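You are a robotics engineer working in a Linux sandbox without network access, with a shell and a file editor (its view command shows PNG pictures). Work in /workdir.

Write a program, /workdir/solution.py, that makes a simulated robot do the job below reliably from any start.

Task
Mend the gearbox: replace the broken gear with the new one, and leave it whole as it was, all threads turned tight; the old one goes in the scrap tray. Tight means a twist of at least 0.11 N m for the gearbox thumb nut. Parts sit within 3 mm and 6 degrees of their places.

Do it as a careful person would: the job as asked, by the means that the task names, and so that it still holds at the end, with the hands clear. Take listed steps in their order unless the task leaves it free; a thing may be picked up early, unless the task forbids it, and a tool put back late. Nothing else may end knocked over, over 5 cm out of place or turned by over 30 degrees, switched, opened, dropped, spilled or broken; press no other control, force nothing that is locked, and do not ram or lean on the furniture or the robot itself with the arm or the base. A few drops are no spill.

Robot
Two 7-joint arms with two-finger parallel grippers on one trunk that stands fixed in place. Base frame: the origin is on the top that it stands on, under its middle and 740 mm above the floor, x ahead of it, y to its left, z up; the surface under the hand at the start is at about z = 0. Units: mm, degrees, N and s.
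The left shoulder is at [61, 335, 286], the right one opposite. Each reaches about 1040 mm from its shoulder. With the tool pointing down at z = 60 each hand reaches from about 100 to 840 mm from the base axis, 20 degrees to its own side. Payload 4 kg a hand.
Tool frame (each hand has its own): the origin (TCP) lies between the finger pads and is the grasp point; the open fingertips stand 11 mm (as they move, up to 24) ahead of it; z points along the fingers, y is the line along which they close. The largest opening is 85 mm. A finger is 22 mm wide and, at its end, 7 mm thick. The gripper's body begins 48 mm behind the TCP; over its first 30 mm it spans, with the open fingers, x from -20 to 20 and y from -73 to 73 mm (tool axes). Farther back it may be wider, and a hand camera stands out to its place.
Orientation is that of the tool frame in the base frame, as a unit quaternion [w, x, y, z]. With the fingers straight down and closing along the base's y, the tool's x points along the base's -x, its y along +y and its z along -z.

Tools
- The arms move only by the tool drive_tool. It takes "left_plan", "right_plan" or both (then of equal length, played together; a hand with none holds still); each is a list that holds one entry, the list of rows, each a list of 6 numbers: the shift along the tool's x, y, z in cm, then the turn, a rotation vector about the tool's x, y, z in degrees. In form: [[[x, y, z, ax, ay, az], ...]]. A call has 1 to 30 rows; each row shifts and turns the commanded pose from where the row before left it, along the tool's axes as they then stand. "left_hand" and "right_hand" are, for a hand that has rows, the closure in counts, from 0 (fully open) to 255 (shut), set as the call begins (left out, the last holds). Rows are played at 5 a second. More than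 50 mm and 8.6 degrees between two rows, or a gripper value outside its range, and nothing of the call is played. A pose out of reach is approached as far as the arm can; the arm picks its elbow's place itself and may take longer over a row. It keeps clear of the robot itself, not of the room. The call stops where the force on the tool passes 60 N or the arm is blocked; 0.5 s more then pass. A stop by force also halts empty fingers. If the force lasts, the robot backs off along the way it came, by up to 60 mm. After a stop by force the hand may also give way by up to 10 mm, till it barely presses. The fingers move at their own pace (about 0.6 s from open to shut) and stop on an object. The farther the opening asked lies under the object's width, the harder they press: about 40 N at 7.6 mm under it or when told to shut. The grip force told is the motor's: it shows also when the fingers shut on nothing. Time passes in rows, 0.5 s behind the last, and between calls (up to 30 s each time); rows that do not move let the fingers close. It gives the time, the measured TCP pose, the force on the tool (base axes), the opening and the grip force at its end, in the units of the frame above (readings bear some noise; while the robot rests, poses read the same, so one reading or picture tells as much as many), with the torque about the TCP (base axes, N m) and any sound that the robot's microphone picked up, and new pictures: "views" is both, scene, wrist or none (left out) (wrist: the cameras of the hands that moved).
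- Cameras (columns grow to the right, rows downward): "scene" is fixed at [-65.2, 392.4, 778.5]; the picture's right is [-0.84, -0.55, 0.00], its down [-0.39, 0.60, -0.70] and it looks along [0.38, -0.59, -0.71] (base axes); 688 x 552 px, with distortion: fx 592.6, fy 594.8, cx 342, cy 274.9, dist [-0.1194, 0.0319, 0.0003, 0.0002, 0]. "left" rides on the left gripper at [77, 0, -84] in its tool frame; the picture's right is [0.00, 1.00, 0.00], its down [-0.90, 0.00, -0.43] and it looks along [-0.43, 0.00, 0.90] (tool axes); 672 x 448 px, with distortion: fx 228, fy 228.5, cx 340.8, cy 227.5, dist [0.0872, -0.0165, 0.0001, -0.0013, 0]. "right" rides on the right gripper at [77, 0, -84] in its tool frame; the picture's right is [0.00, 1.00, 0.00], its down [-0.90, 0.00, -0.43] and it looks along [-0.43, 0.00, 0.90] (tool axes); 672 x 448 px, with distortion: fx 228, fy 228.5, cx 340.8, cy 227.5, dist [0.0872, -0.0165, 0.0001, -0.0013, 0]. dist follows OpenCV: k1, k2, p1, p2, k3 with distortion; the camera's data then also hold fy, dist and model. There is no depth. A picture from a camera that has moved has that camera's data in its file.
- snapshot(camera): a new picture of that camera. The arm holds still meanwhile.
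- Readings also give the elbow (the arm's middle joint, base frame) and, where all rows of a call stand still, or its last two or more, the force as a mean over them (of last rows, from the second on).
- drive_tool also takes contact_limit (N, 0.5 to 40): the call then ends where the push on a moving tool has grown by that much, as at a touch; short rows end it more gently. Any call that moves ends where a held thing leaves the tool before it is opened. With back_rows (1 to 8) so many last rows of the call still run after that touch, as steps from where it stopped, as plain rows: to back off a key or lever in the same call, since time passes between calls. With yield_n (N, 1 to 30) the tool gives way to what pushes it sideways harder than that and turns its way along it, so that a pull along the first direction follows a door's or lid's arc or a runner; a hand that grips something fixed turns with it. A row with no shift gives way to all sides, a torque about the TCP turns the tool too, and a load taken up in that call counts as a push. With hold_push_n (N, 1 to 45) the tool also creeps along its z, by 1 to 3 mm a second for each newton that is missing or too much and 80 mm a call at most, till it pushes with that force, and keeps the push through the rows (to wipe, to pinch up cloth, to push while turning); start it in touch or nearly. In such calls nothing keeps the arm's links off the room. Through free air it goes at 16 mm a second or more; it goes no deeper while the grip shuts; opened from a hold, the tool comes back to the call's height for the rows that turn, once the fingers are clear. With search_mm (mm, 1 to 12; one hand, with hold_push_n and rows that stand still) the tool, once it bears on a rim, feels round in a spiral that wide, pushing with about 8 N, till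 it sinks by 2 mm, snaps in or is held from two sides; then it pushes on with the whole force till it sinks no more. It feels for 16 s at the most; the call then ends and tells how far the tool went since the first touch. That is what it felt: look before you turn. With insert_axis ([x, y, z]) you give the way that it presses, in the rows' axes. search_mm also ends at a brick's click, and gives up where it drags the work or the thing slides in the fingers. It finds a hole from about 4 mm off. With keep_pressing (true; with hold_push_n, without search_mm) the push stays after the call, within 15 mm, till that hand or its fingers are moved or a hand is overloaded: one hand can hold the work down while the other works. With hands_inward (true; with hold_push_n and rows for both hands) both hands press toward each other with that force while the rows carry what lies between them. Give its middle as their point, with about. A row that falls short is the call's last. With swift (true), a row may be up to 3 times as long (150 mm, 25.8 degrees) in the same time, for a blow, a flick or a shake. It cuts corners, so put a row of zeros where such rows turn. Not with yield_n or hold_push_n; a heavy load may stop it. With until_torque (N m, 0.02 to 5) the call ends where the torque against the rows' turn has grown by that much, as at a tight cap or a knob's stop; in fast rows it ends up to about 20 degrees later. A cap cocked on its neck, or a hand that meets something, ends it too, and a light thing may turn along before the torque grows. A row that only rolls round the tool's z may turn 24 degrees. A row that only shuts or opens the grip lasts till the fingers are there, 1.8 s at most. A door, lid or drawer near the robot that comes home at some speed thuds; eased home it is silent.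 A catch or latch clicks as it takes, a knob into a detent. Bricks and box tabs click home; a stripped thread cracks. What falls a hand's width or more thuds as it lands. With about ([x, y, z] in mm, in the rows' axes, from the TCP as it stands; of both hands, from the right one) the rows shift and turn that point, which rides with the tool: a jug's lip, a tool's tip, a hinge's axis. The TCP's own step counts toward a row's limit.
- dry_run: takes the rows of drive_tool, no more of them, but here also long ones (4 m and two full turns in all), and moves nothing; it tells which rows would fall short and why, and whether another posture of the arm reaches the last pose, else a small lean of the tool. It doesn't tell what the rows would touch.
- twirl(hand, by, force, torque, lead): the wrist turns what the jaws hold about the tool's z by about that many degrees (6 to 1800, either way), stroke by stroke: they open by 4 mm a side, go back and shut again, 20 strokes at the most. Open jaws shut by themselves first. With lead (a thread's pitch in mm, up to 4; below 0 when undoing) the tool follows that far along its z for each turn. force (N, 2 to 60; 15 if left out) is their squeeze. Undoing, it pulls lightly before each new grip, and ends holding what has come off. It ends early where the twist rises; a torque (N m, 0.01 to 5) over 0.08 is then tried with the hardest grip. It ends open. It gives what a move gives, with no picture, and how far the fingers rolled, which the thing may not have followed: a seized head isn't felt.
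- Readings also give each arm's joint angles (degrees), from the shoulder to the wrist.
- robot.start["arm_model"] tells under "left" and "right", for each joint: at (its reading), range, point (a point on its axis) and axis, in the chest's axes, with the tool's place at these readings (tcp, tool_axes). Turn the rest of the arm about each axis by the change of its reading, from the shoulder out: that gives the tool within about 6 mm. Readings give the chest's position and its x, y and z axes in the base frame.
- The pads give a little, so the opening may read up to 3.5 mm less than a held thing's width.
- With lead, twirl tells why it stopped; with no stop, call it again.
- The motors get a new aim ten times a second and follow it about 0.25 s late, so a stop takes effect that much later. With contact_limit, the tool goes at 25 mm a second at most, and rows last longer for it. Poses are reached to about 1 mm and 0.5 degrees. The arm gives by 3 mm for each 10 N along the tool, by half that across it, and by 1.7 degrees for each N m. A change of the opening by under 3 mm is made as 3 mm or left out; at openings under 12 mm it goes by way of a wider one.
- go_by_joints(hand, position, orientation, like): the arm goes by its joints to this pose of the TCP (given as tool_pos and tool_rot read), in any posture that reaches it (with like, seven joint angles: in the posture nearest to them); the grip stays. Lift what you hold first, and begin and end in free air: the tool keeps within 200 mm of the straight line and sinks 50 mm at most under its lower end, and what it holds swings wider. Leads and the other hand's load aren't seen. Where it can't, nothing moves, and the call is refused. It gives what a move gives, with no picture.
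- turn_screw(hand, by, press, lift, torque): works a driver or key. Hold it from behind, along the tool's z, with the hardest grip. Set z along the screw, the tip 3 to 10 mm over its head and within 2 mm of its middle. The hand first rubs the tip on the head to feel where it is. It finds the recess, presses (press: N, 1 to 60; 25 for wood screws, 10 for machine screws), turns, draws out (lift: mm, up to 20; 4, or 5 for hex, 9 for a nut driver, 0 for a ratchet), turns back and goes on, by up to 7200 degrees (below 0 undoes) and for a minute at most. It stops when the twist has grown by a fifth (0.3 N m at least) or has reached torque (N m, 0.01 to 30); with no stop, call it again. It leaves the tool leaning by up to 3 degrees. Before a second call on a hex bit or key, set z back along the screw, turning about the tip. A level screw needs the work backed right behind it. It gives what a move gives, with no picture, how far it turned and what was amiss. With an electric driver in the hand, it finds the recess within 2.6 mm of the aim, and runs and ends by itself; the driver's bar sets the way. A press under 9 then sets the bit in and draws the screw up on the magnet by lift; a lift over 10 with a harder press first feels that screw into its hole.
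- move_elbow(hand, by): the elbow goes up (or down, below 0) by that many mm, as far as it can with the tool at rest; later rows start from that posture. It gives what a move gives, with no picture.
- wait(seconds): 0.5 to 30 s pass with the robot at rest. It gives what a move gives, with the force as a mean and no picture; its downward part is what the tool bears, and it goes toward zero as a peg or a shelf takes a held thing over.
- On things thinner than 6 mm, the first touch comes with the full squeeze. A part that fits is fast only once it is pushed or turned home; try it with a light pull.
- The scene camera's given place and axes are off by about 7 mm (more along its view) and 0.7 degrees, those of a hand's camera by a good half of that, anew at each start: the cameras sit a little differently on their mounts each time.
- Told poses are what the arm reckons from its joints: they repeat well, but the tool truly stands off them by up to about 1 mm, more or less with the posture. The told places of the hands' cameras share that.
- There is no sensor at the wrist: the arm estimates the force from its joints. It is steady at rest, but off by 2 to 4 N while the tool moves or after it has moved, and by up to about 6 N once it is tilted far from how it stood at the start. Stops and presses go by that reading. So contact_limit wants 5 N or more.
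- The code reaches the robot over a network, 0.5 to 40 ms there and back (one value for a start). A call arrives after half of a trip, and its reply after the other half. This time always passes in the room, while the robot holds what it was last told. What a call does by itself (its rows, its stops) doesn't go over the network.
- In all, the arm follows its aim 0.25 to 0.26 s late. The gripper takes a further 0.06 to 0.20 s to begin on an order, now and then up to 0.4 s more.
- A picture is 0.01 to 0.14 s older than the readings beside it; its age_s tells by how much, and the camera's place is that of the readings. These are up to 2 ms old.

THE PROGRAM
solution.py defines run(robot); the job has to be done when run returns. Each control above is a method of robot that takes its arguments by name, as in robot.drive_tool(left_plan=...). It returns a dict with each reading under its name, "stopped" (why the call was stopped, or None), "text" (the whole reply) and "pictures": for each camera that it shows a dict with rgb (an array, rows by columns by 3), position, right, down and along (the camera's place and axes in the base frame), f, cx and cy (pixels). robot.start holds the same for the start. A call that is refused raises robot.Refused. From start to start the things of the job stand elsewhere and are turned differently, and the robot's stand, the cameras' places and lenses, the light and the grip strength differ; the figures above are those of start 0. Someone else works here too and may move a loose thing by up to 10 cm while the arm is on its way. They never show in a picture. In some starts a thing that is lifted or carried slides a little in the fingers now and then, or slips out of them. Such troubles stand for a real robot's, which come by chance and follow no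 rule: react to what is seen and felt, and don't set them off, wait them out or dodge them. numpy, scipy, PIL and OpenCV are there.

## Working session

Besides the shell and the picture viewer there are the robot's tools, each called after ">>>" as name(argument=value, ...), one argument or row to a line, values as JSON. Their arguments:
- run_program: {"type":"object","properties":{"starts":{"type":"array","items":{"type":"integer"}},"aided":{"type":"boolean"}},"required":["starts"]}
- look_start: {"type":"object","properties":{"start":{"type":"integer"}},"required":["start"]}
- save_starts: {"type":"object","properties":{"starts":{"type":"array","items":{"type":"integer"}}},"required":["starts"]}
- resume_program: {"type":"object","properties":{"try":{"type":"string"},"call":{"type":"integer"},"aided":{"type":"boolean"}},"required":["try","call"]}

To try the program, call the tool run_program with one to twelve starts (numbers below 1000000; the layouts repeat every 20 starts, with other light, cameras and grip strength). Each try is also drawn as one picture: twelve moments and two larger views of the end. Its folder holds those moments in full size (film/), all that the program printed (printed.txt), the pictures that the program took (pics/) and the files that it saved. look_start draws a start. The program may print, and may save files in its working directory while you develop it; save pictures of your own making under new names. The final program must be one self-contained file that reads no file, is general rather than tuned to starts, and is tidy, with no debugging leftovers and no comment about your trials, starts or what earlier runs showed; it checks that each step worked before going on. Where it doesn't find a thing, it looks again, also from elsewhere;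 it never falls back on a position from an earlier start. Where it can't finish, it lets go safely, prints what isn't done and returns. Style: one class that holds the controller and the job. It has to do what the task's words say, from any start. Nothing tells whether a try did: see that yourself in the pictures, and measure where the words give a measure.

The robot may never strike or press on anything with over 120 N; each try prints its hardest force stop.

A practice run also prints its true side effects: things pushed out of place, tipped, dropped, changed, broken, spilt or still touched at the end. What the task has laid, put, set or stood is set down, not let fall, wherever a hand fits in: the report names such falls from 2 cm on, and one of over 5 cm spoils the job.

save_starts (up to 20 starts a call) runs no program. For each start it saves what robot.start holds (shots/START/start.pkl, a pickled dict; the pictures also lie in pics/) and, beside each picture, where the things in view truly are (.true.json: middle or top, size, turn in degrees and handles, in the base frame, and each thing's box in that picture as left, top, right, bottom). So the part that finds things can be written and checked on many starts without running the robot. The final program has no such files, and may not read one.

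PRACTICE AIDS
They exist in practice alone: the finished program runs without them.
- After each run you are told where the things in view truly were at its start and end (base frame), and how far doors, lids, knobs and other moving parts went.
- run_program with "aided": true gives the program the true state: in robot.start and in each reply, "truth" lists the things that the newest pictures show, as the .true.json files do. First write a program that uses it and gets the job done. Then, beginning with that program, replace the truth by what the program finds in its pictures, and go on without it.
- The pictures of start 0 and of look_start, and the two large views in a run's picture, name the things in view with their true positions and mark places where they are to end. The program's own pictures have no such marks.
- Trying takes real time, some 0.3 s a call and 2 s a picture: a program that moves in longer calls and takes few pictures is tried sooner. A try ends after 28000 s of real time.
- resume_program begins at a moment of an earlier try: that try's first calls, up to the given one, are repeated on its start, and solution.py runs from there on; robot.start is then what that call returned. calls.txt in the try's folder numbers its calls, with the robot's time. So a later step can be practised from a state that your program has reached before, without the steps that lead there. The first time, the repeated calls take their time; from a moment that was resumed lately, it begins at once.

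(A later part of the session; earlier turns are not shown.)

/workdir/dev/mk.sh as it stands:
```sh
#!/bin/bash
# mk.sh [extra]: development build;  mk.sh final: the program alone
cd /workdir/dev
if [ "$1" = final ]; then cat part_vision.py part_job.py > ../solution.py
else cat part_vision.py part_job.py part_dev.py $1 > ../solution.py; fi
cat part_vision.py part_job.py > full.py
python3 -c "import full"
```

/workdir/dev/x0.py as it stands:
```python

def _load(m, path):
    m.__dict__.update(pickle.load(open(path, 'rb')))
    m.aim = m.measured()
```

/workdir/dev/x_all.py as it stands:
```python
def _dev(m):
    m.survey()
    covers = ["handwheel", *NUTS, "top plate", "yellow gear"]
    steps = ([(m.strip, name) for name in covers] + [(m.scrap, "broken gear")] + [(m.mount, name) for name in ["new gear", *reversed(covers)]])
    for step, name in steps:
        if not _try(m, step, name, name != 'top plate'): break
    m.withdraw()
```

>>> run_program(
  starts=[120,121,125,126,127,128,130,132,136,137,138,139],
  aided=false,
)

```text
start 120: the program ran to its end; ended at 938 s after 551 calls; force stops 0; side effects: none; picture: runs/037_start120/film.png
truly, at the start (base frame, mm): steel pinion middle [338.0, 38.0, 49.0], turned -90.0 degrees; new gear middle [412.0, 187.0, 18.0], turned -40.0 degrees; yellow gear middle [338.0, -38.0, 40.0], turned -90.0 degrees; green top plate middle [338.0, 0.0, 55.0], turned -90.0 degrees; gearbox thumb nut middle [338.0, 89.0, 66.0], turned -90.0 degrees; gearbox thumb nut middle [338.0, -89.0, 66.0], turned -90.0 degrees; red handwheel middle [338.0, 38.0, 74.0], turned -90.0 degrees; broken gear middle [338.0, 0.0, 40.0], turned -90.0 degrees; scrap tray top [233.0, -262.0, 4.0], turned -57.0 degrees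; brass pole middle [428.0, 299.0, 47.0], turned -90.0 degrees; leaflet middle [575.0, -15.0, 133.0], turned -91.0 degrees; brass pole middle [428.0, 337.0, 47.0], turned -90.0 degrees; brass pole middle [428.0, 375.0, 47.0], turned -90.0 degrees; white horse middle [358.0, 344.0, 22.0], turned -97.0 degrees; white horse middle [303.0, 340.0, 22.0], turned -87.0 degrees; scrap tray middle [233.0, -262.0, 12.0], turned -57.0 degrees
truly, at the end (base frame, mm): steel pinion middle [338.0, 38.0, 49.0], turned -90.0 degrees; new gear middle [338.0, 0.0, 40.0], turned -40.0 degrees; yellow gear middle [338.0, -38.0, 40.0], turned -91.0 degrees; green top plate middle [338.0, 0.0, 55.0], turned -90.0 degrees; gearbox thumb nut middle [338.0, 89.0, 66.0], turned -90.0 degrees; gearbox thumb nut middle [338.0, -89.0, 66.0], turned -51.0 degrees; red handwheel middle [338.0, 38.0, 74.0], turned -90.0 degrees; broken gear middle [233.0, -262.0, 22.0], turned -149.0 degrees; scrap tray top [233.0, -262.0, 4.0], turned -57.0 degrees; brass pole middle [428.0, 375.0, 47.0], turned -90.0 degrees; leaflet middle [577.0, 590.0, 133.0], turned -90.0 degrees; brass pole middle [428.0, 337.0, 47.0], turned -90.0 degrees; brass pole middle [428.0, 299.0, 47.0], turned -90.0 degrees; pole block middle [428.0, 375.0, 7.0], turned -90.0 degrees; white horse middle [358.0, 344.0, 22.0], turned -97.0 degrees; white horse middle [303.0, 340.0, 22.0], turned -87.0 degrees
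yellow gear: it is no longer where it was
far nut: tight at 0.19 N m
near nut: tight at 0.17 N m
The gearbox is mended and the broken gear is in the scrap tray.

start 121: the program ran to its end; ended at 861 s after 502 calls; force stops 0; side effects: none; picture: runs/037_start121/film.png
truly, at the start (base frame, mm): steel pinion middle [338.0, 38.0, 49.0], turned -90.0 degrees; new gear middle [127.0, -64.0, 18.0], turned -155.0 degrees; yellow gear middle [338.0, -38.0, 40.0], turned -90.0 degrees; green top plate middle [338.0, 0.0, 55.0], turned -90.0 degrees; gearbox thumb nut middle [338.0, 89.0, 66.0], turned -90.0 degrees; gearbox thumb nut middle [338.0, -89.0, 66.0], turned -90.0 degrees; red handwheel middle [338.0, 38.0, 74.0], turned -90.0 degrees; broken gear middle [338.0, 0.0, 40.0], turned -90.0 degrees; brass pole middle [428.0, 299.0, 47.0], turned -90.0 degrees; brass pole middle [428.0, 337.0, 47.0], turned -90.0 degrees; leaflet middle [546.0, 13.0, 133.0], turned -95.0 degrees; brass pole middle [428.0, 375.0, 47.0], turned -90.0 degrees; white horse middle [358.0, 344.0, 22.0], turned -97.0 degrees; pole block middle [428.0, 375.0, 7.0], turned -90.0 degrees; brass pole middle [428.0, 413.0, 47.0], turned -90.0 degrees; brass pole middle [428.0, 451.0, 47.0], turned -90.0 degrees
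truly, at the end (base frame, mm): steel pinion middle [338.0, 38.0, 49.0], turned -82.0 degrees; new gear middle [338.0, 0.0, 40.0], turned -156.0 degrees; yellow gear middle [338.0, -38.0, 40.0], turned -93.0 degrees; green top plate middle [338.0, 0.0, 55.0], turned -90.0 degrees; gearbox thumb nut middle [338.0, 89.0, 66.0], turned -68.0 degrees; gearbox thumb nut middle [338.0, -89.0, 66.0], turned -60.0 degrees; red handwheel middle [338.0, 38.0, 74.0], turned -90.0 degrees; broken gear middle [188.0, -214.0, 22.0], turned -90.0 degrees; scrap tray top [186.0, -215.0, 4.0], turned -57.0 degrees; brass pole middle [428.0, 451.0, 47.0], turned -90.0 degrees; brass pole middle [428.0, 413.0, 47.0], turned -90.0 degrees; leaflet middle [577.0, 590.0, 133.0], turned -90.0 degrees; brass pole middle [428.0, 375.0, 47.0], turned -90.0 degrees; brass pole middle [428.0, 337.0, 47.0], turned -90.0 degrees; white horse middle [353.0, 444.0, 22.0], turned -86.0 degrees; brass pole middle [428.0, 299.0, 47.0], turned -90.0 degrees
far nut: tight at 0.24 N m
near nut: tight at 0.18 N m
The gearbox is mended and the broken gear is in the scrap tray.

start 125: the program ran to its end; ended at 873 s after 508 calls; force stops 0; side effects: none; picture: runs/037_start125/film.png
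truly, at the start (base frame, mm): steel pinion middle [388.0, -12.0, 49.0], turned -90.0 degrees; new gear middle [177.0, -116.0, 18.0], turned -29.0 degrees; yellow gear middle [388.0, -88.0, 40.0], turned -90.0 degrees; green top plate middle [388.0, -50.0, 55.0], turned -90.0 degrees; gearbox thumb nut middle [388.0, 39.0, 66.0], turned -90.0 degrees; gearbox thumb nut middle [388.0, -139.0, 66.0], turned -90.0 degrees; red handwheel middle [388.0, -12.0, 74.0], turned -90.0 degrees; broken gear middle [388.0, -50.0, 40.0], turned -90.0 degrees; scrap tray top [280.0, -268.0, 4.0], turned -166.0 degrees; leaflet middle [569.0, -159.0, 133.0], turned -89.0 degrees; brass pole middle [478.0, 249.0, 47.0], turned -90.0 degrees; brass pole middle [478.0, 287.0, 47.0], turned -90.0 degrees; white horse middle [408.0, 294.0, 22.0], turned -97.0 degrees; brass pole middle [478.0, 325.0, 47.0], turned -90.0 degrees; white horse middle [353.0, 289.0, 22.0], turned -87.0 degrees; scrap tray middle [280.0, -268.0, 12.0], turned -166.0 degrees
truly, at the end (base frame, mm): steel pinion middle [388.0, -12.0, 49.0], turned -78.0 degrees; new gear middle [388.0, -50.0, 40.0], turned -30.0 degrees; yellow gear middle [388.0, -88.0, 40.0], turned -89.0 degrees; green top plate middle [389.0, -50.0, 55.0], turned -90.0 degrees; gearbox thumb nut middle [388.0, 39.0, 66.0], turned -114.0 degrees; gearbox thumb nut middle [388.0, -139.0, 66.0], turned -46.0 degrees; red handwheel middle [388.0, -12.0, 74.0], turned -90.0 degrees; broken gear middle [282.0, -269.0, 22.0], turned -89.0 degrees; scrap tray top [280.0, -268.0, 4.0], turned -166.0 degrees; leaflet middle [569.0, -159.0, 133.0], turned -89.0 degrees; scrap tray middle [280.0, -268.0, 12.0], turned -166.0 degrees
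far nut: tight at 0.22 N m
near nut: tight at 0.24 N m
The gearbox is mended and the broken gear is in the scrap tray.

start 126: the program ran to its end; ended at 842 s after 490 calls; force stops 0; side effects: none; picture: runs/037_start126/film.png
truly, at the start (base frame, mm): steel pinion middle [388.0, 38.0, 49.0], turned -90.0 degrees; new gear middle [131.0, 141.0, 18.0], turned 118.0 degrees; yellow gear middle [388.0, -38.0, 40.0], turned -90.0 degrees; green top plate middle [388.0, 0.0, 55.0], turned -90.0 degrees; gearbox thumb nut middle [388.0, 89.0, 66.0], turned -90.0 degrees; gearbox thumb nut middle [388.0, -89.0, 66.0], turned -90.0 degrees; red handwheel middle [388.0, 38.0, 74.0], turned -90.0 degrees; broken gear middle [388.0, 0.0, 40.0], turned -90.0 degrees; scrap tray top [279.0, -171.0, 4.0], turned -109.0 degrees; leaflet middle [602.0, -51.0, 133.0], turned -100.0 degrees; brass pole middle [478.0, 299.0, 47.0], turned -90.0 degrees; brass pole middle [478.0, 337.0, 47.0], turned -90.0 degrees; scrap tray middle [279.0, -171.0, 12.0], turned -109.0 degrees; white horse middle [408.0, 344.0, 22.0], turned -97.0 degrees; white horse middle [353.0, 339.0, 22.0], turned -87.0 degrees; brass pole middle [478.0, 375.0, 47.0], turned -90.0 degrees
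truly, at the end (base frame, mm): new gear middle [388.0, 0.0, 40.0], turned 118.0 degrees; yellow gear middle [388.0, -38.0, 40.0], turned -90.0 degrees; green top plate middle [388.0, -1.0, 55.0], turned -90.0 degrees; gearbox thumb nut middle [388.0, 89.0, 66.0], turned -108.0 degrees; gearbox thumb nut middle [388.0, -89.0, 66.0], turned -87.0 degrees; red handwheel middle [388.0, 38.0, 74.0], turned -85.0 degrees; broken gear middle [280.0, -170.0, 22.0], turned -90.0 degrees; scrap tray top [279.0, -171.0, 4.0], turned -109.0 degrees; brass pole middle [478.0, 451.0, 47.0], turned -90.0 degrees; brass pole middle [478.0, 413.0, 47.0], turned -90.0 degrees; brass pole middle [478.0, 375.0, 47.0], turned -90.0 degrees; white horse middle [403.0, 444.0, 22.0], turned -86.0 degrees; brass pole middle [478.0, 337.0, 47.0], turned -90.0 degrees; leaflet middle [627.0, 590.0, 133.0], turned -90.0 degrees; white horse middle [348.0, 439.0, 22.0], turned -81.0 degrees; white horse middle [408.0, 344.0, 22.0], turned -97.0 degrees
far nut: tight at 0.21 N m
near nut: tight at 0.21 N m
The gearbox is mended and the broken gear is in the scrap tray.

start 127: the program ran to its end; ended at 896 s after 523 calls; force stops 0; side effects: none; picture: runs/037_start127/film.png
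truly, at the start (base frame, mm): steel pinion middle [338.0, 38.0, 49.0], turned -90.0 degrees; new gear middle [288.0, 241.0, 18.0], turned -128.0 degrees; yellow gear middle [338.0, -38.0, 40.0], turned -90.0 degrees; green top plate middle [338.0, 0.0, 55.0], turned -90.0 degrees; gearbox thumb nut middle [338.0, 89.0, 66.0], turned -90.0 degrees; gearbox thumb nut middle [338.0, -89.0, 66.0], turned -90.0 degrees; red handwheel middle [338.0, 38.0, 74.0], turned -90.0 degrees; broken gear middle [338.0, 0.0, 40.0], turned -90.0 degrees; scrap tray top [309.0, -220.0, 4.0], turned 63.0 degrees; leaflet middle [534.0, -7.0, 133.0], turned -93.0 degrees; scrap tray middle [309.0, -220.0, 12.0], turned 63.0 degrees; brass pole middle [428.0, 299.0, 47.0], turned -90.0 degrees; brass pole middle [428.0, 337.0, 47.0], turned -90.0 degrees; white horse middle [358.0, 344.0, 22.0], turned -97.0 degrees; white horse middle [303.0, 340.0, 22.0], turned -87.0 degrees; brass pole middle [428.0, 375.0, 47.0], turned -90.0 degrees
truly, at the end (base frame, mm): steel pinion middle [338.0, 38.0, 49.0], turned -87.0 degrees; new gear middle [338.0, 0.0, 40.0], turned -128.0 degrees; yellow gear middle [338.0, -38.0, 40.0], turned -90.0 degrees; green top plate middle [339.0, 0.0, 55.0], turned -90.0 degrees; gearbox thumb nut middle [338.0, 89.0, 66.0], turned -56.0 degrees; gearbox thumb nut middle [338.0, -89.0, 66.0], turned -108.0 degrees; red handwheel middle [338.0, 38.0, 74.0], turned -90.0 degrees; broken gear middle [310.0, -219.0, 22.0], turned -90.0 degrees; scrap tray top [309.0, -220.0, 4.0], turned 63.0 degrees; brass pole middle [428.0, 451.0, 47.0], turned -90.0 degrees; brass pole middle [428.0, 413.0, 47.0], turned -90.0 degrees; leaflet middle [577.0, 590.0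, 133.0], turned -90.0 degrees; brass pole middle [428.0, 375.0, 47.0], turned -90.0 degrees; brass pole middle [428.0, 337.0, 47.0], turned -90.0 degrees; white horse middle [353.0, 444.0, 22.0], turned -86.0 degrees; brass pole middle [428.0, 299.0, 47.0], turned -90.0 degrees
far nut: tight at 0.25 N m
near nut: it is no longer where it was
near nut: tight at 0.21 N m
The gearbox is mended and the broken gear is in the scrap tray.

start 128: the program ran to its end; ended at 876 s after 514 calls; force stops 0; side effects: none; picture: runs/037_start128/film.png
truly, at the start (base frame, mm): new gear middle [275.0, 116.0, 18.0], turned -104.0 degrees; yellow gear middle [388.0, -88.0, 40.0], turned -90.0 degrees; green top plate middle [388.0, -50.0, 55.0], turned -90.0 degrees; gearbox thumb nut middle [388.0, 39.0, 66.0], turned -90.0 degrees; gearbox thumb nut middle [388.0, -139.0, 66.0], turned -90.0 degrees; red handwheel middle [388.0, -12.0, 74.0], turned -90.0 degrees; broken gear middle [388.0, -50.0, 40.0], turned -90.0 degrees; scrap tray top [245.0, -257.0, 4.0], turned -129.0 degrees; leaflet middle [590.0, -64.0, 133.0], turned -98.0 degrees; brass pole middle [478.0, 249.0, 47.0], turned -90.0 degrees; brass pole middle [478.0, 287.0, 47.0], turned -90.0 degrees; brass pole middle [478.0, 325.0, 47.0], turned -90.0 degrees; white horse middle [408.0, 295.0, 22.0], turned -97.0 degrees; pole block middle [478.0, 325.0, 7.0], turned -90.0 degrees; scrap tray middle [245.0, -257.0, 12.0], turned -129.0 degrees; brass pole middle [478.0, 363.0, 47.0], turned -90.0 degrees
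truly, at the end (base frame, mm): steel pinion middle [388.0, -12.0, 49.0], turned -91.0 degrees; new gear middle [388.0, -50.0, 40.0], turned -104.0 degrees; yellow gear middle [388.0, -88.0, 40.0], turned -90.0 degrees; green top plate middle [388.0, -50.0, 55.0], turned -90.0 degrees; gearbox thumb nut middle [388.0, 39.0, 66.0], turned -74.0 degrees; gearbox thumb nut middle [388.0, -139.0, 66.0], turned -125.0 degrees; red handwheel middle [388.0, -12.0, 74.0], turned -90.0 degrees; broken gear middle [246.0, -257.0, 22.0], turned -90.0 degrees; scrap tray top [245.0, -257.0, 4.0], turned -129.0 degrees; leaflet middle [627.0, 540.0, 133.0], turned -90.0 degrees
far nut: tight at 0.23 N m
near nut: tight at 0.18 N m
The gearbox is mended and the broken gear is in the scrap tray.

start 130: the program ran to its end; ended at 897 s after 513 calls; force stops 0; side effects: none; picture: runs/037_start130/film.png
truly, at the start (base frame, mm): new gear middle [388.0, 181.0, 18.0], turned 45.0 degrees; yellow gear middle [338.0, -38.0, 40.0], turned -90.0 degrees; green top plate middle [338.0, 0.0, 55.0], turned -90.0 degrees; gearbox thumb nut middle [338.0, 89.0, 66.0], turned -90.0 degrees; gearbox thumb nut middle [338.0, -89.0, 66.0], turned -90.0 degrees; red handwheel middle [338.0, 38.0, 74.0], turned -90.0 degrees; broken gear middle [338.0, 0.0, 40.0], turned -90.0 degrees; scrap tray top [339.0, -217.0, 4.0], turned -65.0 degrees; scrap tray middle [339.0, -217.0, 12.0], turned -65.0 degrees; leaflet middle [569.0, 70.0, 133.0], turned -91.0 degrees; brass pole middle [428.0, 299.0, 47.0], turned -90.0 degrees; brass pole middle [428.0, 337.0, 47.0], turned -90.0 degrees; white horse middle [358.0, 344.0, 22.0], turned -97.0 degrees; white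 horse middle [303.0, 340.0, 22.0], turned -87.0 degrees; brass pole middle [428.0, 375.0, 47.0], turned -90.0 degrees; white horse middle [245.0, 365.0, 22.0], turned -95.0 degrees
truly, at the end (base frame, mm): steel pinion middle [338.0, 38.0, 49.0], turned -90.0 degrees; new gear middle [338.0, 0.0, 40.0], turned 45.0 degrees; yellow gear middle [338.0, -38.0, 40.0], turned -90.0 degrees; green top plate middle [338.0, 0.0, 55.0], turned -90.0 degrees; gearbox thumb nut middle [338.0, 89.0, 66.0], turned -110.0 degrees; gearbox thumb nut middle [338.0, -89.0, 66.0], turned 37.0 degrees; red handwheel middle [338.0, 38.0, 74.0], turned -90.0 degrees; broken gear middle [338.0, -218.0, 22.0], turned -90.0 degrees; scrap tray top [339.0, -217.0, 4.0], turned -65.0 degrees; brass pole middle [428.0, 413.0, 47.0], turned -90.0 degrees; brass pole middle [428.0, 375.0, 47.0], turned -90.0 degrees; leaflet middle [577.0, 590.0, 133.0], turned -90.0 degrees; brass pole middle [428.0, 337.0, 47.0], turned -90.0 degrees; brass pole middle [428.0, 299.0, 47.0], turned -90.0 degrees; pole block middle [428.0, 375.0, 7.0], turned -90.0 degrees; white horse middle [358.0, 344.0, 22.0], turned -97.0 degrees
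far nut: tight at 0.21 N m
near nut: tight at 0.21 N m
The gearbox is mended and the broken gear is in the scrap tray.

start 132: the program ran to its end; ended at 946 s after 555 calls; force stops 0; side effects: none; picture: runs/037_start132/film.png
truly, at the start (base frame, mm): new gear middle [207.0, 180.0, 18.0], turned 103.0 degrees; yellow gear middle [288.0, -38.0, 40.0], turned -90.0 degrees; green top plate middle [288.0, 0.0, 55.0], turned -90.0 degrees; gearbox thumb nut middle [288.0, 89.0, 66.0], turned -90.0 degrees; gearbox thumb nut middle [288.0, -89.0, 66.0], turned -90.0 degrees; red handwheel middle [288.0, 38.0, 74.0], turned -90.0 degrees; broken gear middle [288.0, 0.0, 40.0], turned -90.0 degrees; leaflet middle [466.0, -23.0, 133.0], turned -101.0 degrees; brass pole middle [378.0, 299.0, 47.0], turned -90.0 degrees; brass pole middle [378.0, 337.0, 47.0], turned -90.0 degrees; brass pole middle [378.0, 375.0, 47.0], turned -90.0 degrees; white horse middle [308.0, 345.0, 22.0], turned -97.0 degrees; pole block middle [378.0, 375.0, 7.0], turned -90.0 degrees; brass pole middle [378.0, 413.0, 47.0], turned -90.0 degrees; white horse middle [253.0, 340.0, 22.0], turned -87.0 degrees; brass pole middle [378.0, 451.0, 47.0], turned -90.0 degrees
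truly, at the end (base frame, mm): steel pinion middle [288.0, 38.0, 49.0], turned -89.0 degrees; new gear middle [288.0, 0.0, 40.0], turned 104.0 degrees; yellow gear middle [288.0, -38.0, 40.0], turned -90.0 degrees; green top plate middle [289.0, -1.0, 55.0], turned -90.0 degrees; gearbox thumb nut middle [288.0, 89.0, 66.0], turned -63.0 degrees; gearbox thumb nut middle [288.0, -89.0, 66.0], turned -73.0 degrees; red handwheel middle [288.0, 38.0, 74.0], turned -90.0 degrees; broken gear middle [185.0, -238.0, 22.0], turned -90.0 degrees; scrap tray top [186.0, -238.0, 4.0], turned -85.0 degrees; leaflet middle [527.0, 590.0, 133.0], turned -90.0 degrees; brass pole middle [378.0, 413.0, 47.0], turned -90.0 degrees; brass pole middle [378.0, 375.0, 47.0], turned -90.0 degrees; brass pole middle [378.0, 337.0, 47.0], turned -90.0 degrees; brass pole middle [378.0, 299.0, 47.0], turned -90.0 degrees; pole block middle [378.0, 375.0, 7.0], turned -90.0 degrees; white horse middle [308.0, 345.0, 22.0], turned -97.0 degrees
far nut: it slipped out of the fingers
far nut: tight at 0.24 N m
near nut: tight at 0.20 N m
The gearbox is mended and the broken gear is in the scrap tray.

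start 136: the program ran to its end; ended at 871 s after 512 calls; force stops 0; side effects: none; picture: runs/037_start136/film.png
truly, at the start (base frame, mm): new gear middle [154.0, 201.0, 18.0], turned -105.0 degrees; yellow gear middle [288.0, -38.0, 40.0], turned -90.0 degrees; green top plate middle [288.0, 0.0, 55.0], turned -90.0 degrees; gearbox thumb nut middle [288.0, 89.0, 66.0], turned -90.0 degrees; gearbox thumb nut middle [288.0, -89.0, 66.0], turned -90.0 degrees; red handwheel middle [288.0, 38.0, 74.0], turned -90.0 degrees; broken gear middle [288.0, 0.0, 40.0], turned -90.0 degrees; scrap tray top [288.0, -230.0, 4.0], turned -100.0 degrees; leaflet middle [489.0, 23.0, 133.0], turned -91.0 degrees; brass pole middle [378.0, 299.0, 47.0], turned -90.0 degrees; brass pole middle [378.0, 337.0, 47.0], turned -90.0 degrees; scrap tray middle [288.0, -230.0, 12.0], turned -100.0 degrees; brass pole middle [378.0, 375.0, 47.0], turned -90.0 degrees; white horse middle [308.0, 345.0, 22.0], turned -97.0 degrees; pole block middle [378.0, 375.0, 7.0], turned -90.0 degrees; brass pole middle [378.0, 413.0, 47.0], turned -90.0 degrees
truly, at the end (base frame, mm): new gear middle [288.0, 0.0, 40.0], turned -105.0 degrees; yellow gear middle [288.0, -38.0, 40.0], turned -87.0 degrees; green top plate middle [288.0, 1.0, 55.0], turned -90.0 degrees; gearbox thumb nut middle [288.0, 89.0, 66.0], turned -116.0 degrees; gearbox thumb nut middle [288.0, -89.0, 66.0], turned -54.0 degrees; red handwheel middle [288.0, 38.0, 74.0], turned -90.0 degrees; broken gear middle [288.0, -230.0, 22.0], turned -45.0 degrees; scrap tray top [288.0, -229.0, 4.0], turned -100.0 degrees; leaflet middle [527.0, 590.0, 133.0], turned -90.0 degrees; brass pole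 middle [378.0, 299.0, 47.0], turned -90.0 degrees; pole block middle [378.0, 375.0, 7.0], turned -90.0 degrees
far nut: it is no longer where it was
far nut: tight at 0.21 N m
near nut: tight at 0.22 N m
The gearbox is mended and the broken gear is in the scrap tray.

start 137: the program ran to its end; ended at 912 s after 524 calls; force stops 0; side effects: none; picture: runs/037_start137/film.png
truly, at the start (base frame, mm): new gear middle [262.0, 185.0, 18.0], turned 35.0 degrees; yellow gear middle [288.0, -38.0, 40.0], turned -90.0 degrees; green top plate middle [288.0, 0.0, 55.0], turned -90.0 degrees; gearbox thumb nut middle [288.0, 89.0, 66.0], turned -90.0 degrees; gearbox thumb nut middle [288.0, -89.0, 66.0], turned -90.0 degrees; red handwheel middle [288.0, 38.0, 74.0], turned -90.0 degrees; broken gear middle [288.0, 0.0, 40.0], turned -90.0 degrees; scrap tray top [160.0, -204.0, 4.0], turned -100.0 degrees; leaflet middle [455.0, -107.0, 133.0], turned -96.0 degrees; brass pole middle [378.0, 299.0, 47.0], turned -90.0 degrees; brass pole middle [378.0, 337.0, 47.0], turned -90.0 degrees; brass pole middle [378.0, 375.0, 47.0], turned -90.0 degrees; white horse middle [308.0, 345.0, 22.0], turned -97.0 degrees; brass pole middle [378.0, 413.0, 47.0], turned -90.0 degrees; pole block middle [378.0, 375.0, 7.0], turned -90.0 degrees; white horse middle [253.0, 340.0, 22.0], turned -87.0 degrees
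truly, at the end (base frame, mm): steel pinion middle [288.0, 38.0, 49.0], turned -90.0 degrees; new gear middle [288.0, 0.0, 40.0], turned 34.0 degrees; yellow gear middle [288.0, -38.0, 40.0], turned -90.0 degrees; green top plate middle [288.0, 0.0, 55.0], turned -90.0 degrees; gearbox thumb nut middle [288.0, 89.0, 66.0], turned -121.0 degrees; gearbox thumb nut middle [288.0, -89.0, 66.0], turned -112.0 degrees; red handwheel middle [288.0, 38.0, 74.0], turned -90.0 degrees; broken gear middle [159.0, -206.0, 22.0], turned -90.0 degrees; scrap tray top [160.0, -204.0, 4.0], turned -100.0 degrees; leaflet middle [527.0, 590.0, 133.0], turned -90.0 degrees; brass pole middle [378.0, 451.0, 47.0], turned -90.0 degrees; brass pole middle [378.0, 413.0, 47.0], turned -90.0 degrees; brass pole middle [378.0, 375.0, 47.0], turned -90.0 degrees; brass pole middle [378.0, 337.0, 47.0], turned -90.0 degrees; brass pole middle [378.0, 299.0, 47.0], turned -90.0 degrees; pole block middle [378.0, 375.0, 7.0], turned -90.0 degrees
new gear: it is no longer where it was
far nut: tight at 0.21 N m
near nut: tight at 0.25 N m
The gearbox is mended and the broken gear is in the scrap tray.

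start 138: the program ran to its end; ended at 912 s after 527 calls; force stops 0; side effects: none; picture: runs/037_start138/film.png
truly, at the start (base frame, mm): steel pinion middle [338.0, 38.0, 49.0], turned -90.0 degrees; new gear middle [202.0, 109.0, 18.0], turned -156.0 degrees; yellow gear middle [338.0, -38.0, 40.0], turned -90.0 degrees; green top plate middle [338.0, 0.0, 55.0], turned -90.0 degrees; gearbox thumb nut middle [338.0, 89.0, 66.0], turned -90.0 degrees; gearbox thumb nut middle [338.0, -89.0, 66.0], turned -90.0 degrees; red handwheel middle [338.0, 38.0, 74.0], turned -90.0 degrees; broken gear middle [338.0, 0.0, 40.0], turned -90.0 degrees; scrap tray top [168.0, -201.0, 4.0], turned -114.0 degrees; leaflet middle [530.0, -52.0, 133.0], turned -80.0 degrees; brass pole middle [428.0, 299.0, 47.0], turned -90.0 degrees; brass pole middle [428.0, 337.0, 47.0], turned -90.0 degrees; white horse middle [358.0, 345.0, 22.0], turned -97.0 degrees; brass pole middle [428.0, 375.0, 47.0], turned -90.0 degrees; white horse middle [303.0, 340.0, 22.0], turned -87.0 degrees; pole block middle [428.0, 375.0, 7.0], turned -90.0 degrees
truly, at the end (base frame, mm): steel pinion middle [338.0, 38.0, 49.0], turned -90.0 degrees; new gear middle [338.0, 0.0, 40.0], turned -155.0 degrees; yellow gear middle [338.0, -38.0, 40.0], turned -85.0 degrees; green top plate middle [338.0, 0.0, 55.0], turned -90.0 degrees; gearbox thumb nut middle [338.0, 89.0, 66.0], turned -114.0 degrees; gearbox thumb nut middle [338.0, -89.0, 66.0], turned -54.0 degrees; red handwheel middle [338.0, 38.0, 74.0], turned -90.0 degrees; broken gear middle [166.0, -202.0, 22.0], turned -85.0 degrees; scrap tray top [168.0, -201.0, 4.0], turned -114.0 degrees; brass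 pole middle [428.0, 413.0, 47.0], turned -90.0 degrees; brass pole middle [428.0, 375.0, 47.0], turned -90.0 degrees; leaflet middle [577.0, 590.0, 133.0], turned -90.0 degrees; brass pole middle [428.0, 337.0, 47.0], turned -90.0 degrees; white horse middle [353.0, 445.0, 22.0], turned -86.0 degrees; brass pole middle [428.0, 299.0, 47.0], turned -90.0 degrees; pole block middle [428.0, 375.0, 7.0], turned -90.0 degrees
top plate: it slipped out of the fingers
far nut: tight at 0.21 N m
near nut: tight at 0.22 N m
The gearbox is mended and the broken gear is in the scrap tray.

start 139: the program ran to its end; ended at 861 s after 511 calls; force stops 0; side effects: none; picture: runs/037_start139/film.png
truly, at the start (base frame, mm): new gear middle [211.0, 26.0, 18.0], turned -130.0 degrees; yellow gear middle [338.0, -38.0, 40.0], turned -90.0 degrees; green top plate middle [338.0, 0.0, 55.0], turned -90.0 degrees; gearbox thumb nut middle [338.0, 89.0, 66.0], turned -90.0 degrees; gearbox thumb nut middle [338.0, -89.0, 66.0], turned -90.0 degrees; red handwheel middle [338.0, 38.0, 74.0], turned -90.0 degrees; broken gear middle [338.0, 0.0, 40.0], turned -90.0 degrees; scrap tray top [187.0, -131.0, 4.0], turned -70.0 degrees; leaflet middle [543.0, -57.0, 133.0], turned -98.0 degrees; brass pole middle [428.0, 299.0, 47.0], turned -90.0 degrees; brass pole middle [428.0, 337.0, 47.0], turned -90.0 degrees; white horse middle [358.0, 344.0, 22.0], turned -97.0 degrees; brass pole middle [428.0, 375.0, 47.0], turned -90.0 degrees; white horse middle [303.0, 340.0, 22.0], turned -87.0 degrees; pole block middle [428.0, 375.0, 7.0], turned -90.0 degrees; brass pole middle [428.0, 413.0, 47.0], turned -90.0 degrees
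truly, at the end (base frame, mm): new gear middle [338.0, 0.0, 40.0], turned -129.0 degrees; yellow gear middle [338.0, -38.0, 40.0], turned -90.0 degrees; green top plate middle [338.0, 0.0, 55.0], turned -90.0 degrees; gearbox thumb nut middle [338.0, 89.0, 66.0], turned -127.0 degrees; gearbox thumb nut middle [338.0, -89.0, 66.0], turned -63.0 degrees; red handwheel middle [338.0, 38.0, 74.0], turned -93.0 degrees; broken gear middle [186.0, -130.0, 22.0], turned -90.0 degrees; scrap tray top [187.0, -131.0, 4.0], turned -70.0 degrees; leaflet middle [577.0, 590.0, 133.0], turned -90.0 degrees; brass pole middle [428.0, 375.0, 47.0], turned -90.0 degrees; brass pole middle [428.0, 337.0, 47.0], turned -90.0 degrees; brass pole middle [428.0, 299.0, 47.0], turned -90.0 degrees; pole block middle [428.0, 375.0, 7.0], turned -90.0 degrees
far nut: tight at 0.25 N m
near nut: tight at 0.25 N m
handwheel: it is no longer where it was
The gearbox is mended and the broken gear is in the scrap tray.
```

View /workdir/runs/037_start138/film.png

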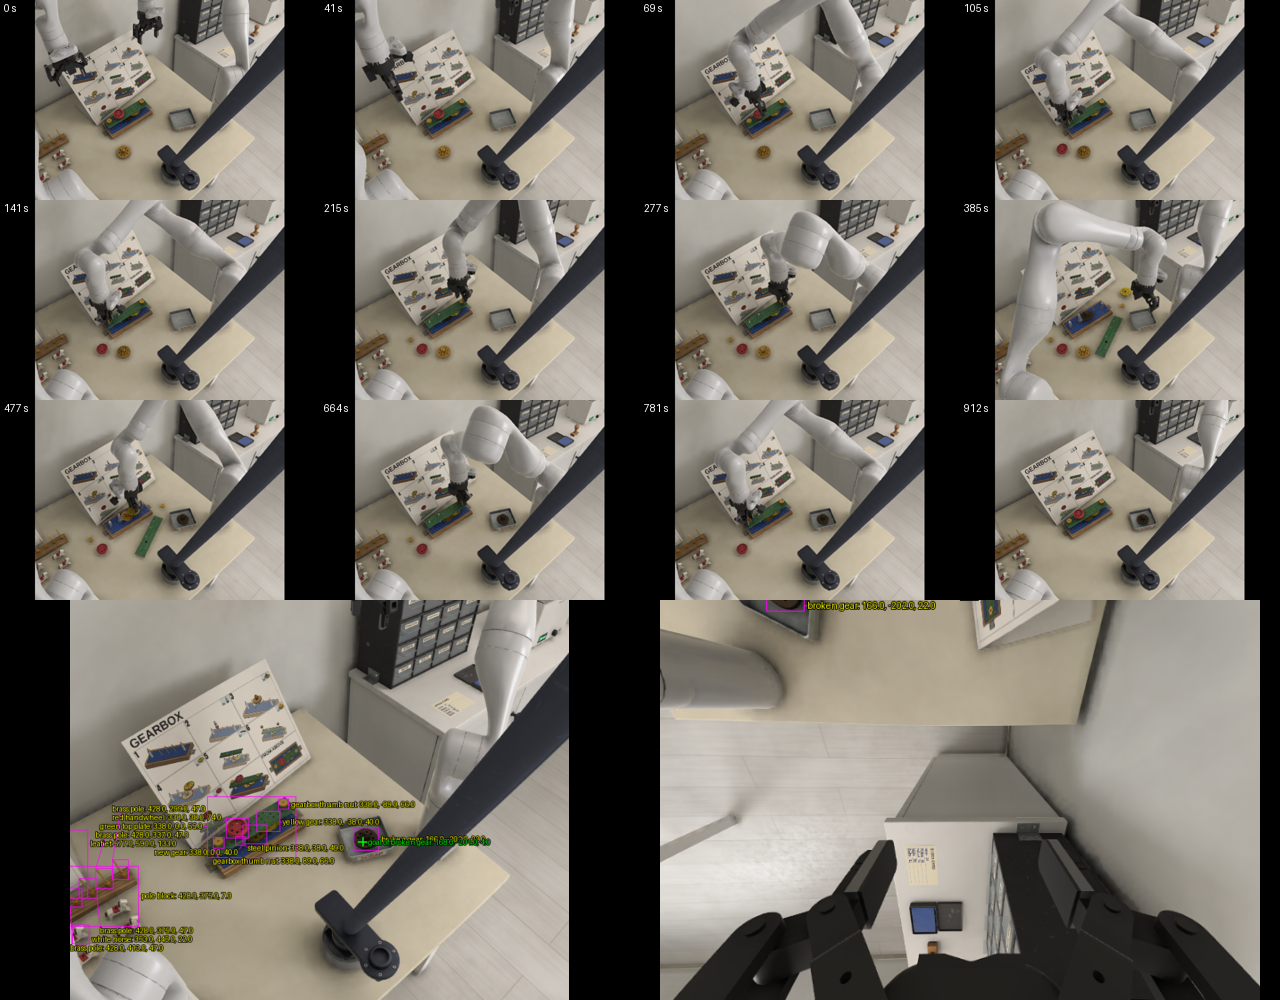

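View /workdir/runs/037_start132/film.png

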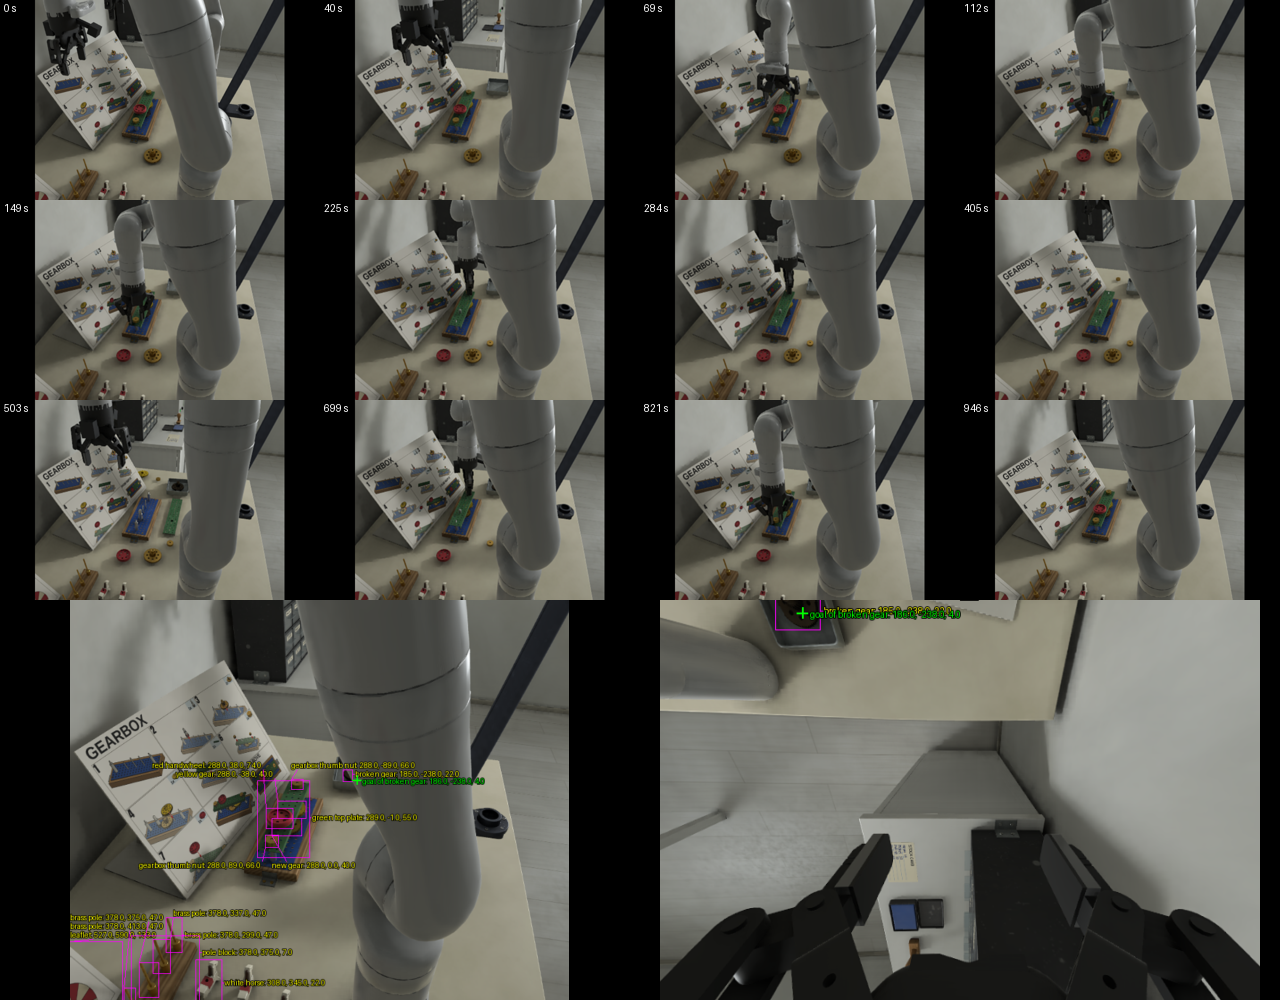

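```bash
cd /workdir; cp solution.py dev/solution_037.py; cat runs/037_start138/printed.txt; ls runs/037_start138; grep -il "crack" runs/037*/*.txt; head -c 600 runs/037_start138/calls.txt
```

```text
top plate: it slipped out of the fingers
far nut: tight at 0.21 N m
near nut: tight at 0.22 N m
The gearbox is mended and the broken gear is in the scrap tray.
calls.txt
film
film.png
pics
printed.txt
solution.py
1 0.8 s drive_tool
2 3.2 s go_by_joints
3 3.2 s snapshot
4 4.2 s drive_tool
5 7.6 s go_by_joints
6 7.6 s snapshot
7 7.7 s dry_run
8 10.8 s drive_tool
9 10.8 s dry_run
10 14.5 s drive_tool
11 14.5 s dry_run
12 17.6 s drive_tool
13 20.2 s dry_run
14 25.3 s drive_tool
15 25.3 s snapshot
16 25.4 s dry_run
17 28.5 s drive_tool
18 28.5 s snapshot
19 28.6 s dry_run
20 29.9 s drive_tool
21 30.0 s snapshot
22 30.0 s dry_run
23 33.2 s drive_tool
24 33.2 s snapshot
25 33.3 s dry_run
26 36.4 s drive_tool
27 36.4 s snapshot
28 37.3 s dry_run
29 40.6 s drive_tool
30 40.6 s dry_run
31 44.4 s drive_tool
32 44
```

```bash
cd /workdir; dev/mk.sh "x0.py x_drop.py x_all.py"; tail -3 solution.py
```

```text
    for step, name in steps:
        if not _try(m, step, name, name != 'top plate'): break
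    m.withdraw()
```

>>> run_program(
  starts=[2,6,11,13],
  aided=true,
)

```text
start 2: the program ran to its end; ended at 2062 s after 1222 calls; force stops 0; side effects: none; picture: runs/038_start2/film.png
truly, at the start (base frame, mm): new gear middle [208.0, 187.0, 18.0], turned -170.0 degrees; yellow gear middle [388.0, -88.0, 40.0], turned -90.0 degrees; green top plate middle [388.0, -50.0, 55.0], turned -90.0 degrees; gearbox thumb nut middle [388.0, 39.0, 66.0], turned -90.0 degrees; gearbox thumb nut middle [388.0, -139.0, 66.0], turned -90.0 degrees; red handwheel middle [388.0, -12.0, 74.0], turned -90.0 degrees; broken gear middle [388.0, -50.0, 40.0], turned -90.0 degrees; scrap tray top [207.0, -34.0, 4.0], turned 66.0 degrees; leaflet middle [600.0, -41.0, 133.0], turned -86.0 degrees; brass pole middle [478.0, 249.0, 47.0], turned -90.0 degrees; white horse middle [353.0, 290.0, 22.0], turned -87.0 degrees; scrap tray middle [207.0, -34.0, 12.0], turned 66.0 degrees; brass pole middle [478.0, 287.0, 47.0], turned -90.0 degrees; white horse middle [408.0, 295.0, 22.0], turned -97.0 degrees; white horse middle [295.0, 315.0, 22.0], turned -95.0 degrees; brass pole middle [478.0, 325.0, 47.0], turned -90.0 degrees
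truly, at the end (base frame, mm): steel pinion middle [388.0, -12.0, 49.0], turned -90.0 degrees; new gear middle [388.0, -50.0, 40.0], turned -164.0 degrees; yellow gear middle [388.0, -88.0, 40.0], turned 4.0 degrees; green top plate middle [388.0, -50.0, 55.0], turned -90.0 degrees; gearbox thumb nut middle [446.0, 324.0, 12.0], turned 45.0 degrees; gearbox thumb nut middle [388.0, -139.0, 66.0], turned -118.0 degrees; red handwheel middle [275.0, 58.0, 14.0], turned -53.0 degrees; broken gear middle [202.0, -33.0, 22.0], turned -101.0 degrees; scrap tray top [201.0, -33.0, 4.0], turned 67.0 degrees; brass pole middle [478.0, 401.0, 47.0], turned -90.0 degrees; leaflet middle [627.0, 540.0, 133.0], turned -90.0 degrees; brass pole middle [478.0, 363.0, 47.0], turned -90.0 degrees; white horse middle [403.0, 395.0, 22.0], turned -86.0 degrees; brass pole middle [478.0, 325.0, 47.0], turned -90.0 degrees; white horse middle [348.0, 390.0, 22.0], turned -81.0 degrees; brass pole middle [478.0, 287.0, 47.0], turned -90.0 degrees
[335] OK strip handwheel landed ['[297 -22  11] t180'] ['it is no longer where ', 'it has to be set down ', 'it has to be set down ']
[488] OK strip near nut landed ['[361  81   6] t0'] []
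[640] OK strip far nut landed ['[ 385 -210    6] t0'] []
[809] OK strip yellow gear landed ['[430 113  19] t40'] ['it has to be set down ']
[948] OK scrap broken gear landed ['[278 -40  26] t32'] []
[1061] OK mount new gear landed ['[268 112  19] t9'] []
[1435] OK mount yellow gear landed ['[420 171  20] t146'] ['it has to be set down ', 'it has to be set down ', 'it has to be set down ', 'it has to be set down ']
[1687] OK mount far nut landed ['[ 387 -242    6] t0'] ['it slipped out of the ', 'tight at 0.32 N m']
[2045] FAIL mount near nut landed [] ['', "LookupError('the near nut is nowhere to be seen')"]

start 6: the program ran to its end; ended at 945 s after 606 calls; force stops 0; side effects: none; picture: runs/038_start6/film.png
truly, at the start (base frame, mm): new gear middle [131.0, 141.0, 18.0], turned 118.0 degrees; yellow gear middle [388.0, -38.0, 40.0], turned -90.0 degrees; green top plate middle [388.0, 0.0, 55.0], turned -90.0 degrees; gearbox thumb nut middle [388.0, 89.0, 66.0], turned -90.0 degrees; gearbox thumb nut middle [388.0, -89.0, 66.0], turned -90.0 degrees; red handwheel middle [388.0, 38.0, 74.0], turned -90.0 degrees; broken gear middle [388.0, 0.0, 40.0], turned -90.0 degrees; scrap tray top [279.0, -171.0, 4.0], turned -109.0 degrees; brass pole middle [478.0, 299.0, 47.0], turned -90.0 degrees; leaflet middle [602.0, -51.0, 133.0], turned -100.0 degrees; brass pole middle [478.0, 337.0, 47.0], turned -90.0 degrees; brass pole middle [478.0, 375.0, 47.0], turned -90.0 degrees; white horse middle [408.0, 344.0, 22.0], turned -97.0 degrees; brass pole middle [478.0, 413.0, 47.0], turned -90.0 degrees; pole block middle [478.0, 375.0, 7.0], turned -90.0 degrees; white horse middle [353.0, 339.0, 22.0], turned -87.0 degrees
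truly, at the end (base frame, mm): steel pinion middle [388.0, 38.0, 49.0], turned -90.0 degrees; new gear middle [131.0, 141.0, 18.0], turned 118.0 degrees; yellow gear middle [388.0, -38.0, 40.0], turned -90.0 degrees; green top plate middle [388.0, 0.0, 55.0], turned -90.0 degrees; gearbox thumb nut middle [405.0, 131.0, 8.0], turned 15.0 degrees; gearbox thumb nut middle [388.0, -89.0, 66.0], turned -89.0 degrees; red handwheel middle [340.0, 193.0, 11.0], turned 172.0 degrees; broken gear middle [388.0, 0.0, 40.0], turned -90.0 degrees; scrap tray top [279.0, -171.0, 4.0], turned -109.0 degrees; brass pole middle [478.0, 451.0, 47.0], turned -90.0 degrees; brass pole middle [478.0, 413.0, 47.0], turned -90.0 degrees; brass pole middle [478.0, 375.0, 47.0], turned -90.0 degrees; white horse middle [403.0, 444.0, 22.0], turned -86.0 degrees; brass pole middle [478.0, 337.0, 47.0], turned -90.0 degrees; leaflet middle [627.0, 590.0, 133.0], turned -90.0 degrees; white horse middle [348.0, 439.0, 22.0], turned -81.0 degrees
[325] OK strip handwheel landed ['[324  51  23] t147'] ['it has to be set down ', 'it has to be set down ', 'it has to be set down ']
[934] FAIL strip near nut landed ['[405 129   6] t180'] ['the hand did not get w', 'something is in the fi', 'something is in the fi', 'something is in the fi', 'something is in the fi', 'something is in the fi', 'something is in the fi', 'something is in the fi', 'something is in the fi', 'something is in the fi', 'it is no longer where ', 'something is in the fi', 'something is in the fi', '', "RuntimeError('too many tries with the near nut')"]

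start 11: the program ran to its end; ended at 1605 s after 858 calls; force stops 0; side effects: none; picture: runs/038_start11/film.png
truly, at the start (base frame, mm): steel pinion middle [288.0, 38.0, 49.0], turned -90.0 degrees; new gear middle [170.0, -26.0, 18.0], turned -112.0 degrees; yellow gear middle [288.0, -38.0, 40.0], turned -90.0 degrees; green top plate middle [288.0, 0.0, 55.0], turned -90.0 degrees; gearbox thumb nut middle [288.0, 89.0, 66.0], turned -90.0 degrees; gearbox thumb nut middle [288.0, -89.0, 66.0], turned -90.0 degrees; red handwheel middle [288.0, 38.0, 74.0], turned -90.0 degrees; broken gear middle [288.0, 0.0, 40.0], turned -90.0 degrees; scrap tray top [217.0, -211.0, 4.0], turned -105.0 degrees; leaflet middle [459.0, -119.0, 133.0], turned -94.0 degrees; brass pole middle [378.0, 299.0, 47.0], turned -90.0 degrees; brass pole middle [378.0, 337.0, 47.0], turned -90.0 degrees; scrap tray middle [217.0, -211.0, 12.0], turned -105.0 degrees; brass pole middle [378.0, 375.0, 47.0], turned -90.0 degrees; white horse middle [308.0, 345.0, 22.0], turned -97.0 degrees; pole block middle [378.0, 375.0, 7.0], turned -90.0 degrees
truly, at the end (base frame, mm): steel pinion middle [288.0, 38.0, 49.0], turned -90.0 degrees; new gear middle [170.0, -26.0, 18.0], turned -112.0 degrees; yellow gear middle [288.0, -38.0, 40.0], turned -90.0 degrees; green top plate middle [288.0, -1.0, 55.0], turned -90.0 degrees; gearbox thumb nut middle [430.0, 194.0, 6.0], turned -88.0 degrees; gearbox thumb nut middle [292.0, -295.0, 11.0], turned 60.0 degrees; red handwheel middle [169.0, 76.0, 11.0], turned -53.0 degrees; broken gear middle [288.0, 0.0, 40.0], turned -90.0 degrees; scrap tray top [217.0, -211.0, 4.0], turned -105.0 degrees; leaflet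 middle [527.0, 590.0, 133.0], turned -90.0 degrees; brass pole middle [378.0, 451.0, 47.0], turned -90.0 degrees; brass pole middle [378.0, 413.0, 47.0], turned -90.0 degrees; brass pole middle [378.0, 375.0, 47.0], turned -90.0 degrees; brass pole middle [378.0, 337.0, 47.0], turned -90.0 degrees; brass pole middle [378.0, 299.0, 47.0], turned -90.0 degrees; pole block middle [378.0, 375.0, 7.0], turned -90.0 degrees
[167] OK strip handwheel landed ['[222  53  14] t34'] []
[348] OK strip near nut landed ['[325 185   6] t0'] []
[1593] FAIL strip far nut landed ['[210 -60   6] t180'] ['it has to be set down ', 'it has to be set down ', 'it is no longer where ', 'it is no longer where ', 'it is no longer where ', 'the fingers did not cl', 'this hand cannot get a', 'it has to be set down ', 'it slipped out of the ', 'it slipped out of the ', 'it has to be set down ', 'it has to be set down ', 'the hand did not get w', '', "RuntimeError('too many tries with the far nut')"]

start 13: the program ran to its end; ended at 1768 s after 1226 calls; force stops 0; side effects: none; picture: runs/038_start13/film.png
truly, at the start (base frame, mm): new gear middle [235.0, 100.0, 18.0], turned -13.0 degrees; yellow gear middle [338.0, -38.0, 40.0], turned -90.0 degrees; green top plate middle [338.0, 0.0, 55.0], turned -90.0 degrees; gearbox thumb nut middle [338.0, 89.0, 66.0], turned -90.0 degrees; gearbox thumb nut middle [338.0, -89.0, 66.0], turned -90.0 degrees; red handwheel middle [338.0, 38.0, 74.0], turned -90.0 degrees; broken gear middle [338.0, 0.0, 40.0], turned -90.0 degrees; scrap tray top [124.0, -157.0, 4.0], turned -104.0 degrees; leaflet middle [521.0, 42.0, 133.0], turned -97.0 degrees; brass pole middle [428.0, 299.0, 47.0], turned -90.0 degrees; brass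 pole middle [428.0, 337.0, 47.0], turned -90.0 degrees; brass pole middle [428.0, 375.0, 47.0], turned -90.0 degrees; white horse middle [358.0, 345.0, 22.0], turned -97.0 degrees; white horse middle [303.0, 340.0, 22.0], turned -87.0 degrees; brass pole middle [428.0, 413.0, 47.0], turned -90.0 degrees; pole block middle [428.0, 375.0, 7.0], turned -90.0 degrees
truly, at the end (base frame, mm): steel pinion middle [338.0, 38.0, 49.0], turned -90.0 degrees; new gear middle [338.0, 0.0, 40.0], turned -13.0 degrees; yellow gear middle [338.0, -38.0, 40.0], turned 93.0 degrees; green top plate middle [338.0, 0.0, 55.0], turned -90.0 degrees; gearbox thumb nut middle [338.0, 89.0, 66.0], turned 93.0 degrees; gearbox thumb nut middle [338.0, -89.0, 66.0], turned 145.0 degrees; red handwheel middle [338.0, 38.0, 74.0], turned -88.0 degrees; broken gear middle [121.0, -159.0, 22.0], turned -100.0 degrees; scrap tray top [123.0, -158.0, 4.0], turned -104.0 degrees; brass pole middle [428.0, 451.0, 47.0], turned -90.0 degrees; brass pole middle [428.0, 413.0, 47.0], turned -90.0 degrees; leaflet middle [577.0, 590.0, 133.0], turned -90.0 degrees; brass pole middle [428.0, 375.0, 47.0], turned -90.0 degrees; white horse middle [353.0, 445.0, 22.0], turned -86.0 degrees; pole block middle [428.0, 375.0, 7.0], turned -90.0 degrees; white horse middle [358.0, 345.0, 22.0], turned -97.0 degrees
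[140] OK strip handwheel landed ['[325  69  71] t0'] []
[434] OK strip near nut landed ['[346 227   6] t180'] ['it has to be set down ', 'it has to be set down ']
[582] OK strip far nut landed ['[ 283 -159    6] t0'] []
[704] OK strip yellow gear landed ['[ 390 -232   19] t39'] []
[863] OK scrap broken gear landed ['[214 -90  20] t15'] []
[911] OK mount new gear landed [] []
[1109] OK mount yellow gear landed ['[ 307 -187   19] t39'] ['this hand cannot get a', 'it has to be set down ']
[1462] OK mount far nut landed ['[ 315 -193    6] t180'] ['it has to be set down ', 'it has to be set down ', 'tight at 0.19 N m']
[1660] OK mount near nut landed ['[363 190   6] t0'] ['tight at 0.24 N m']
[1760] OK mount handwheel landed ['[287 167  10] t0'] []
```

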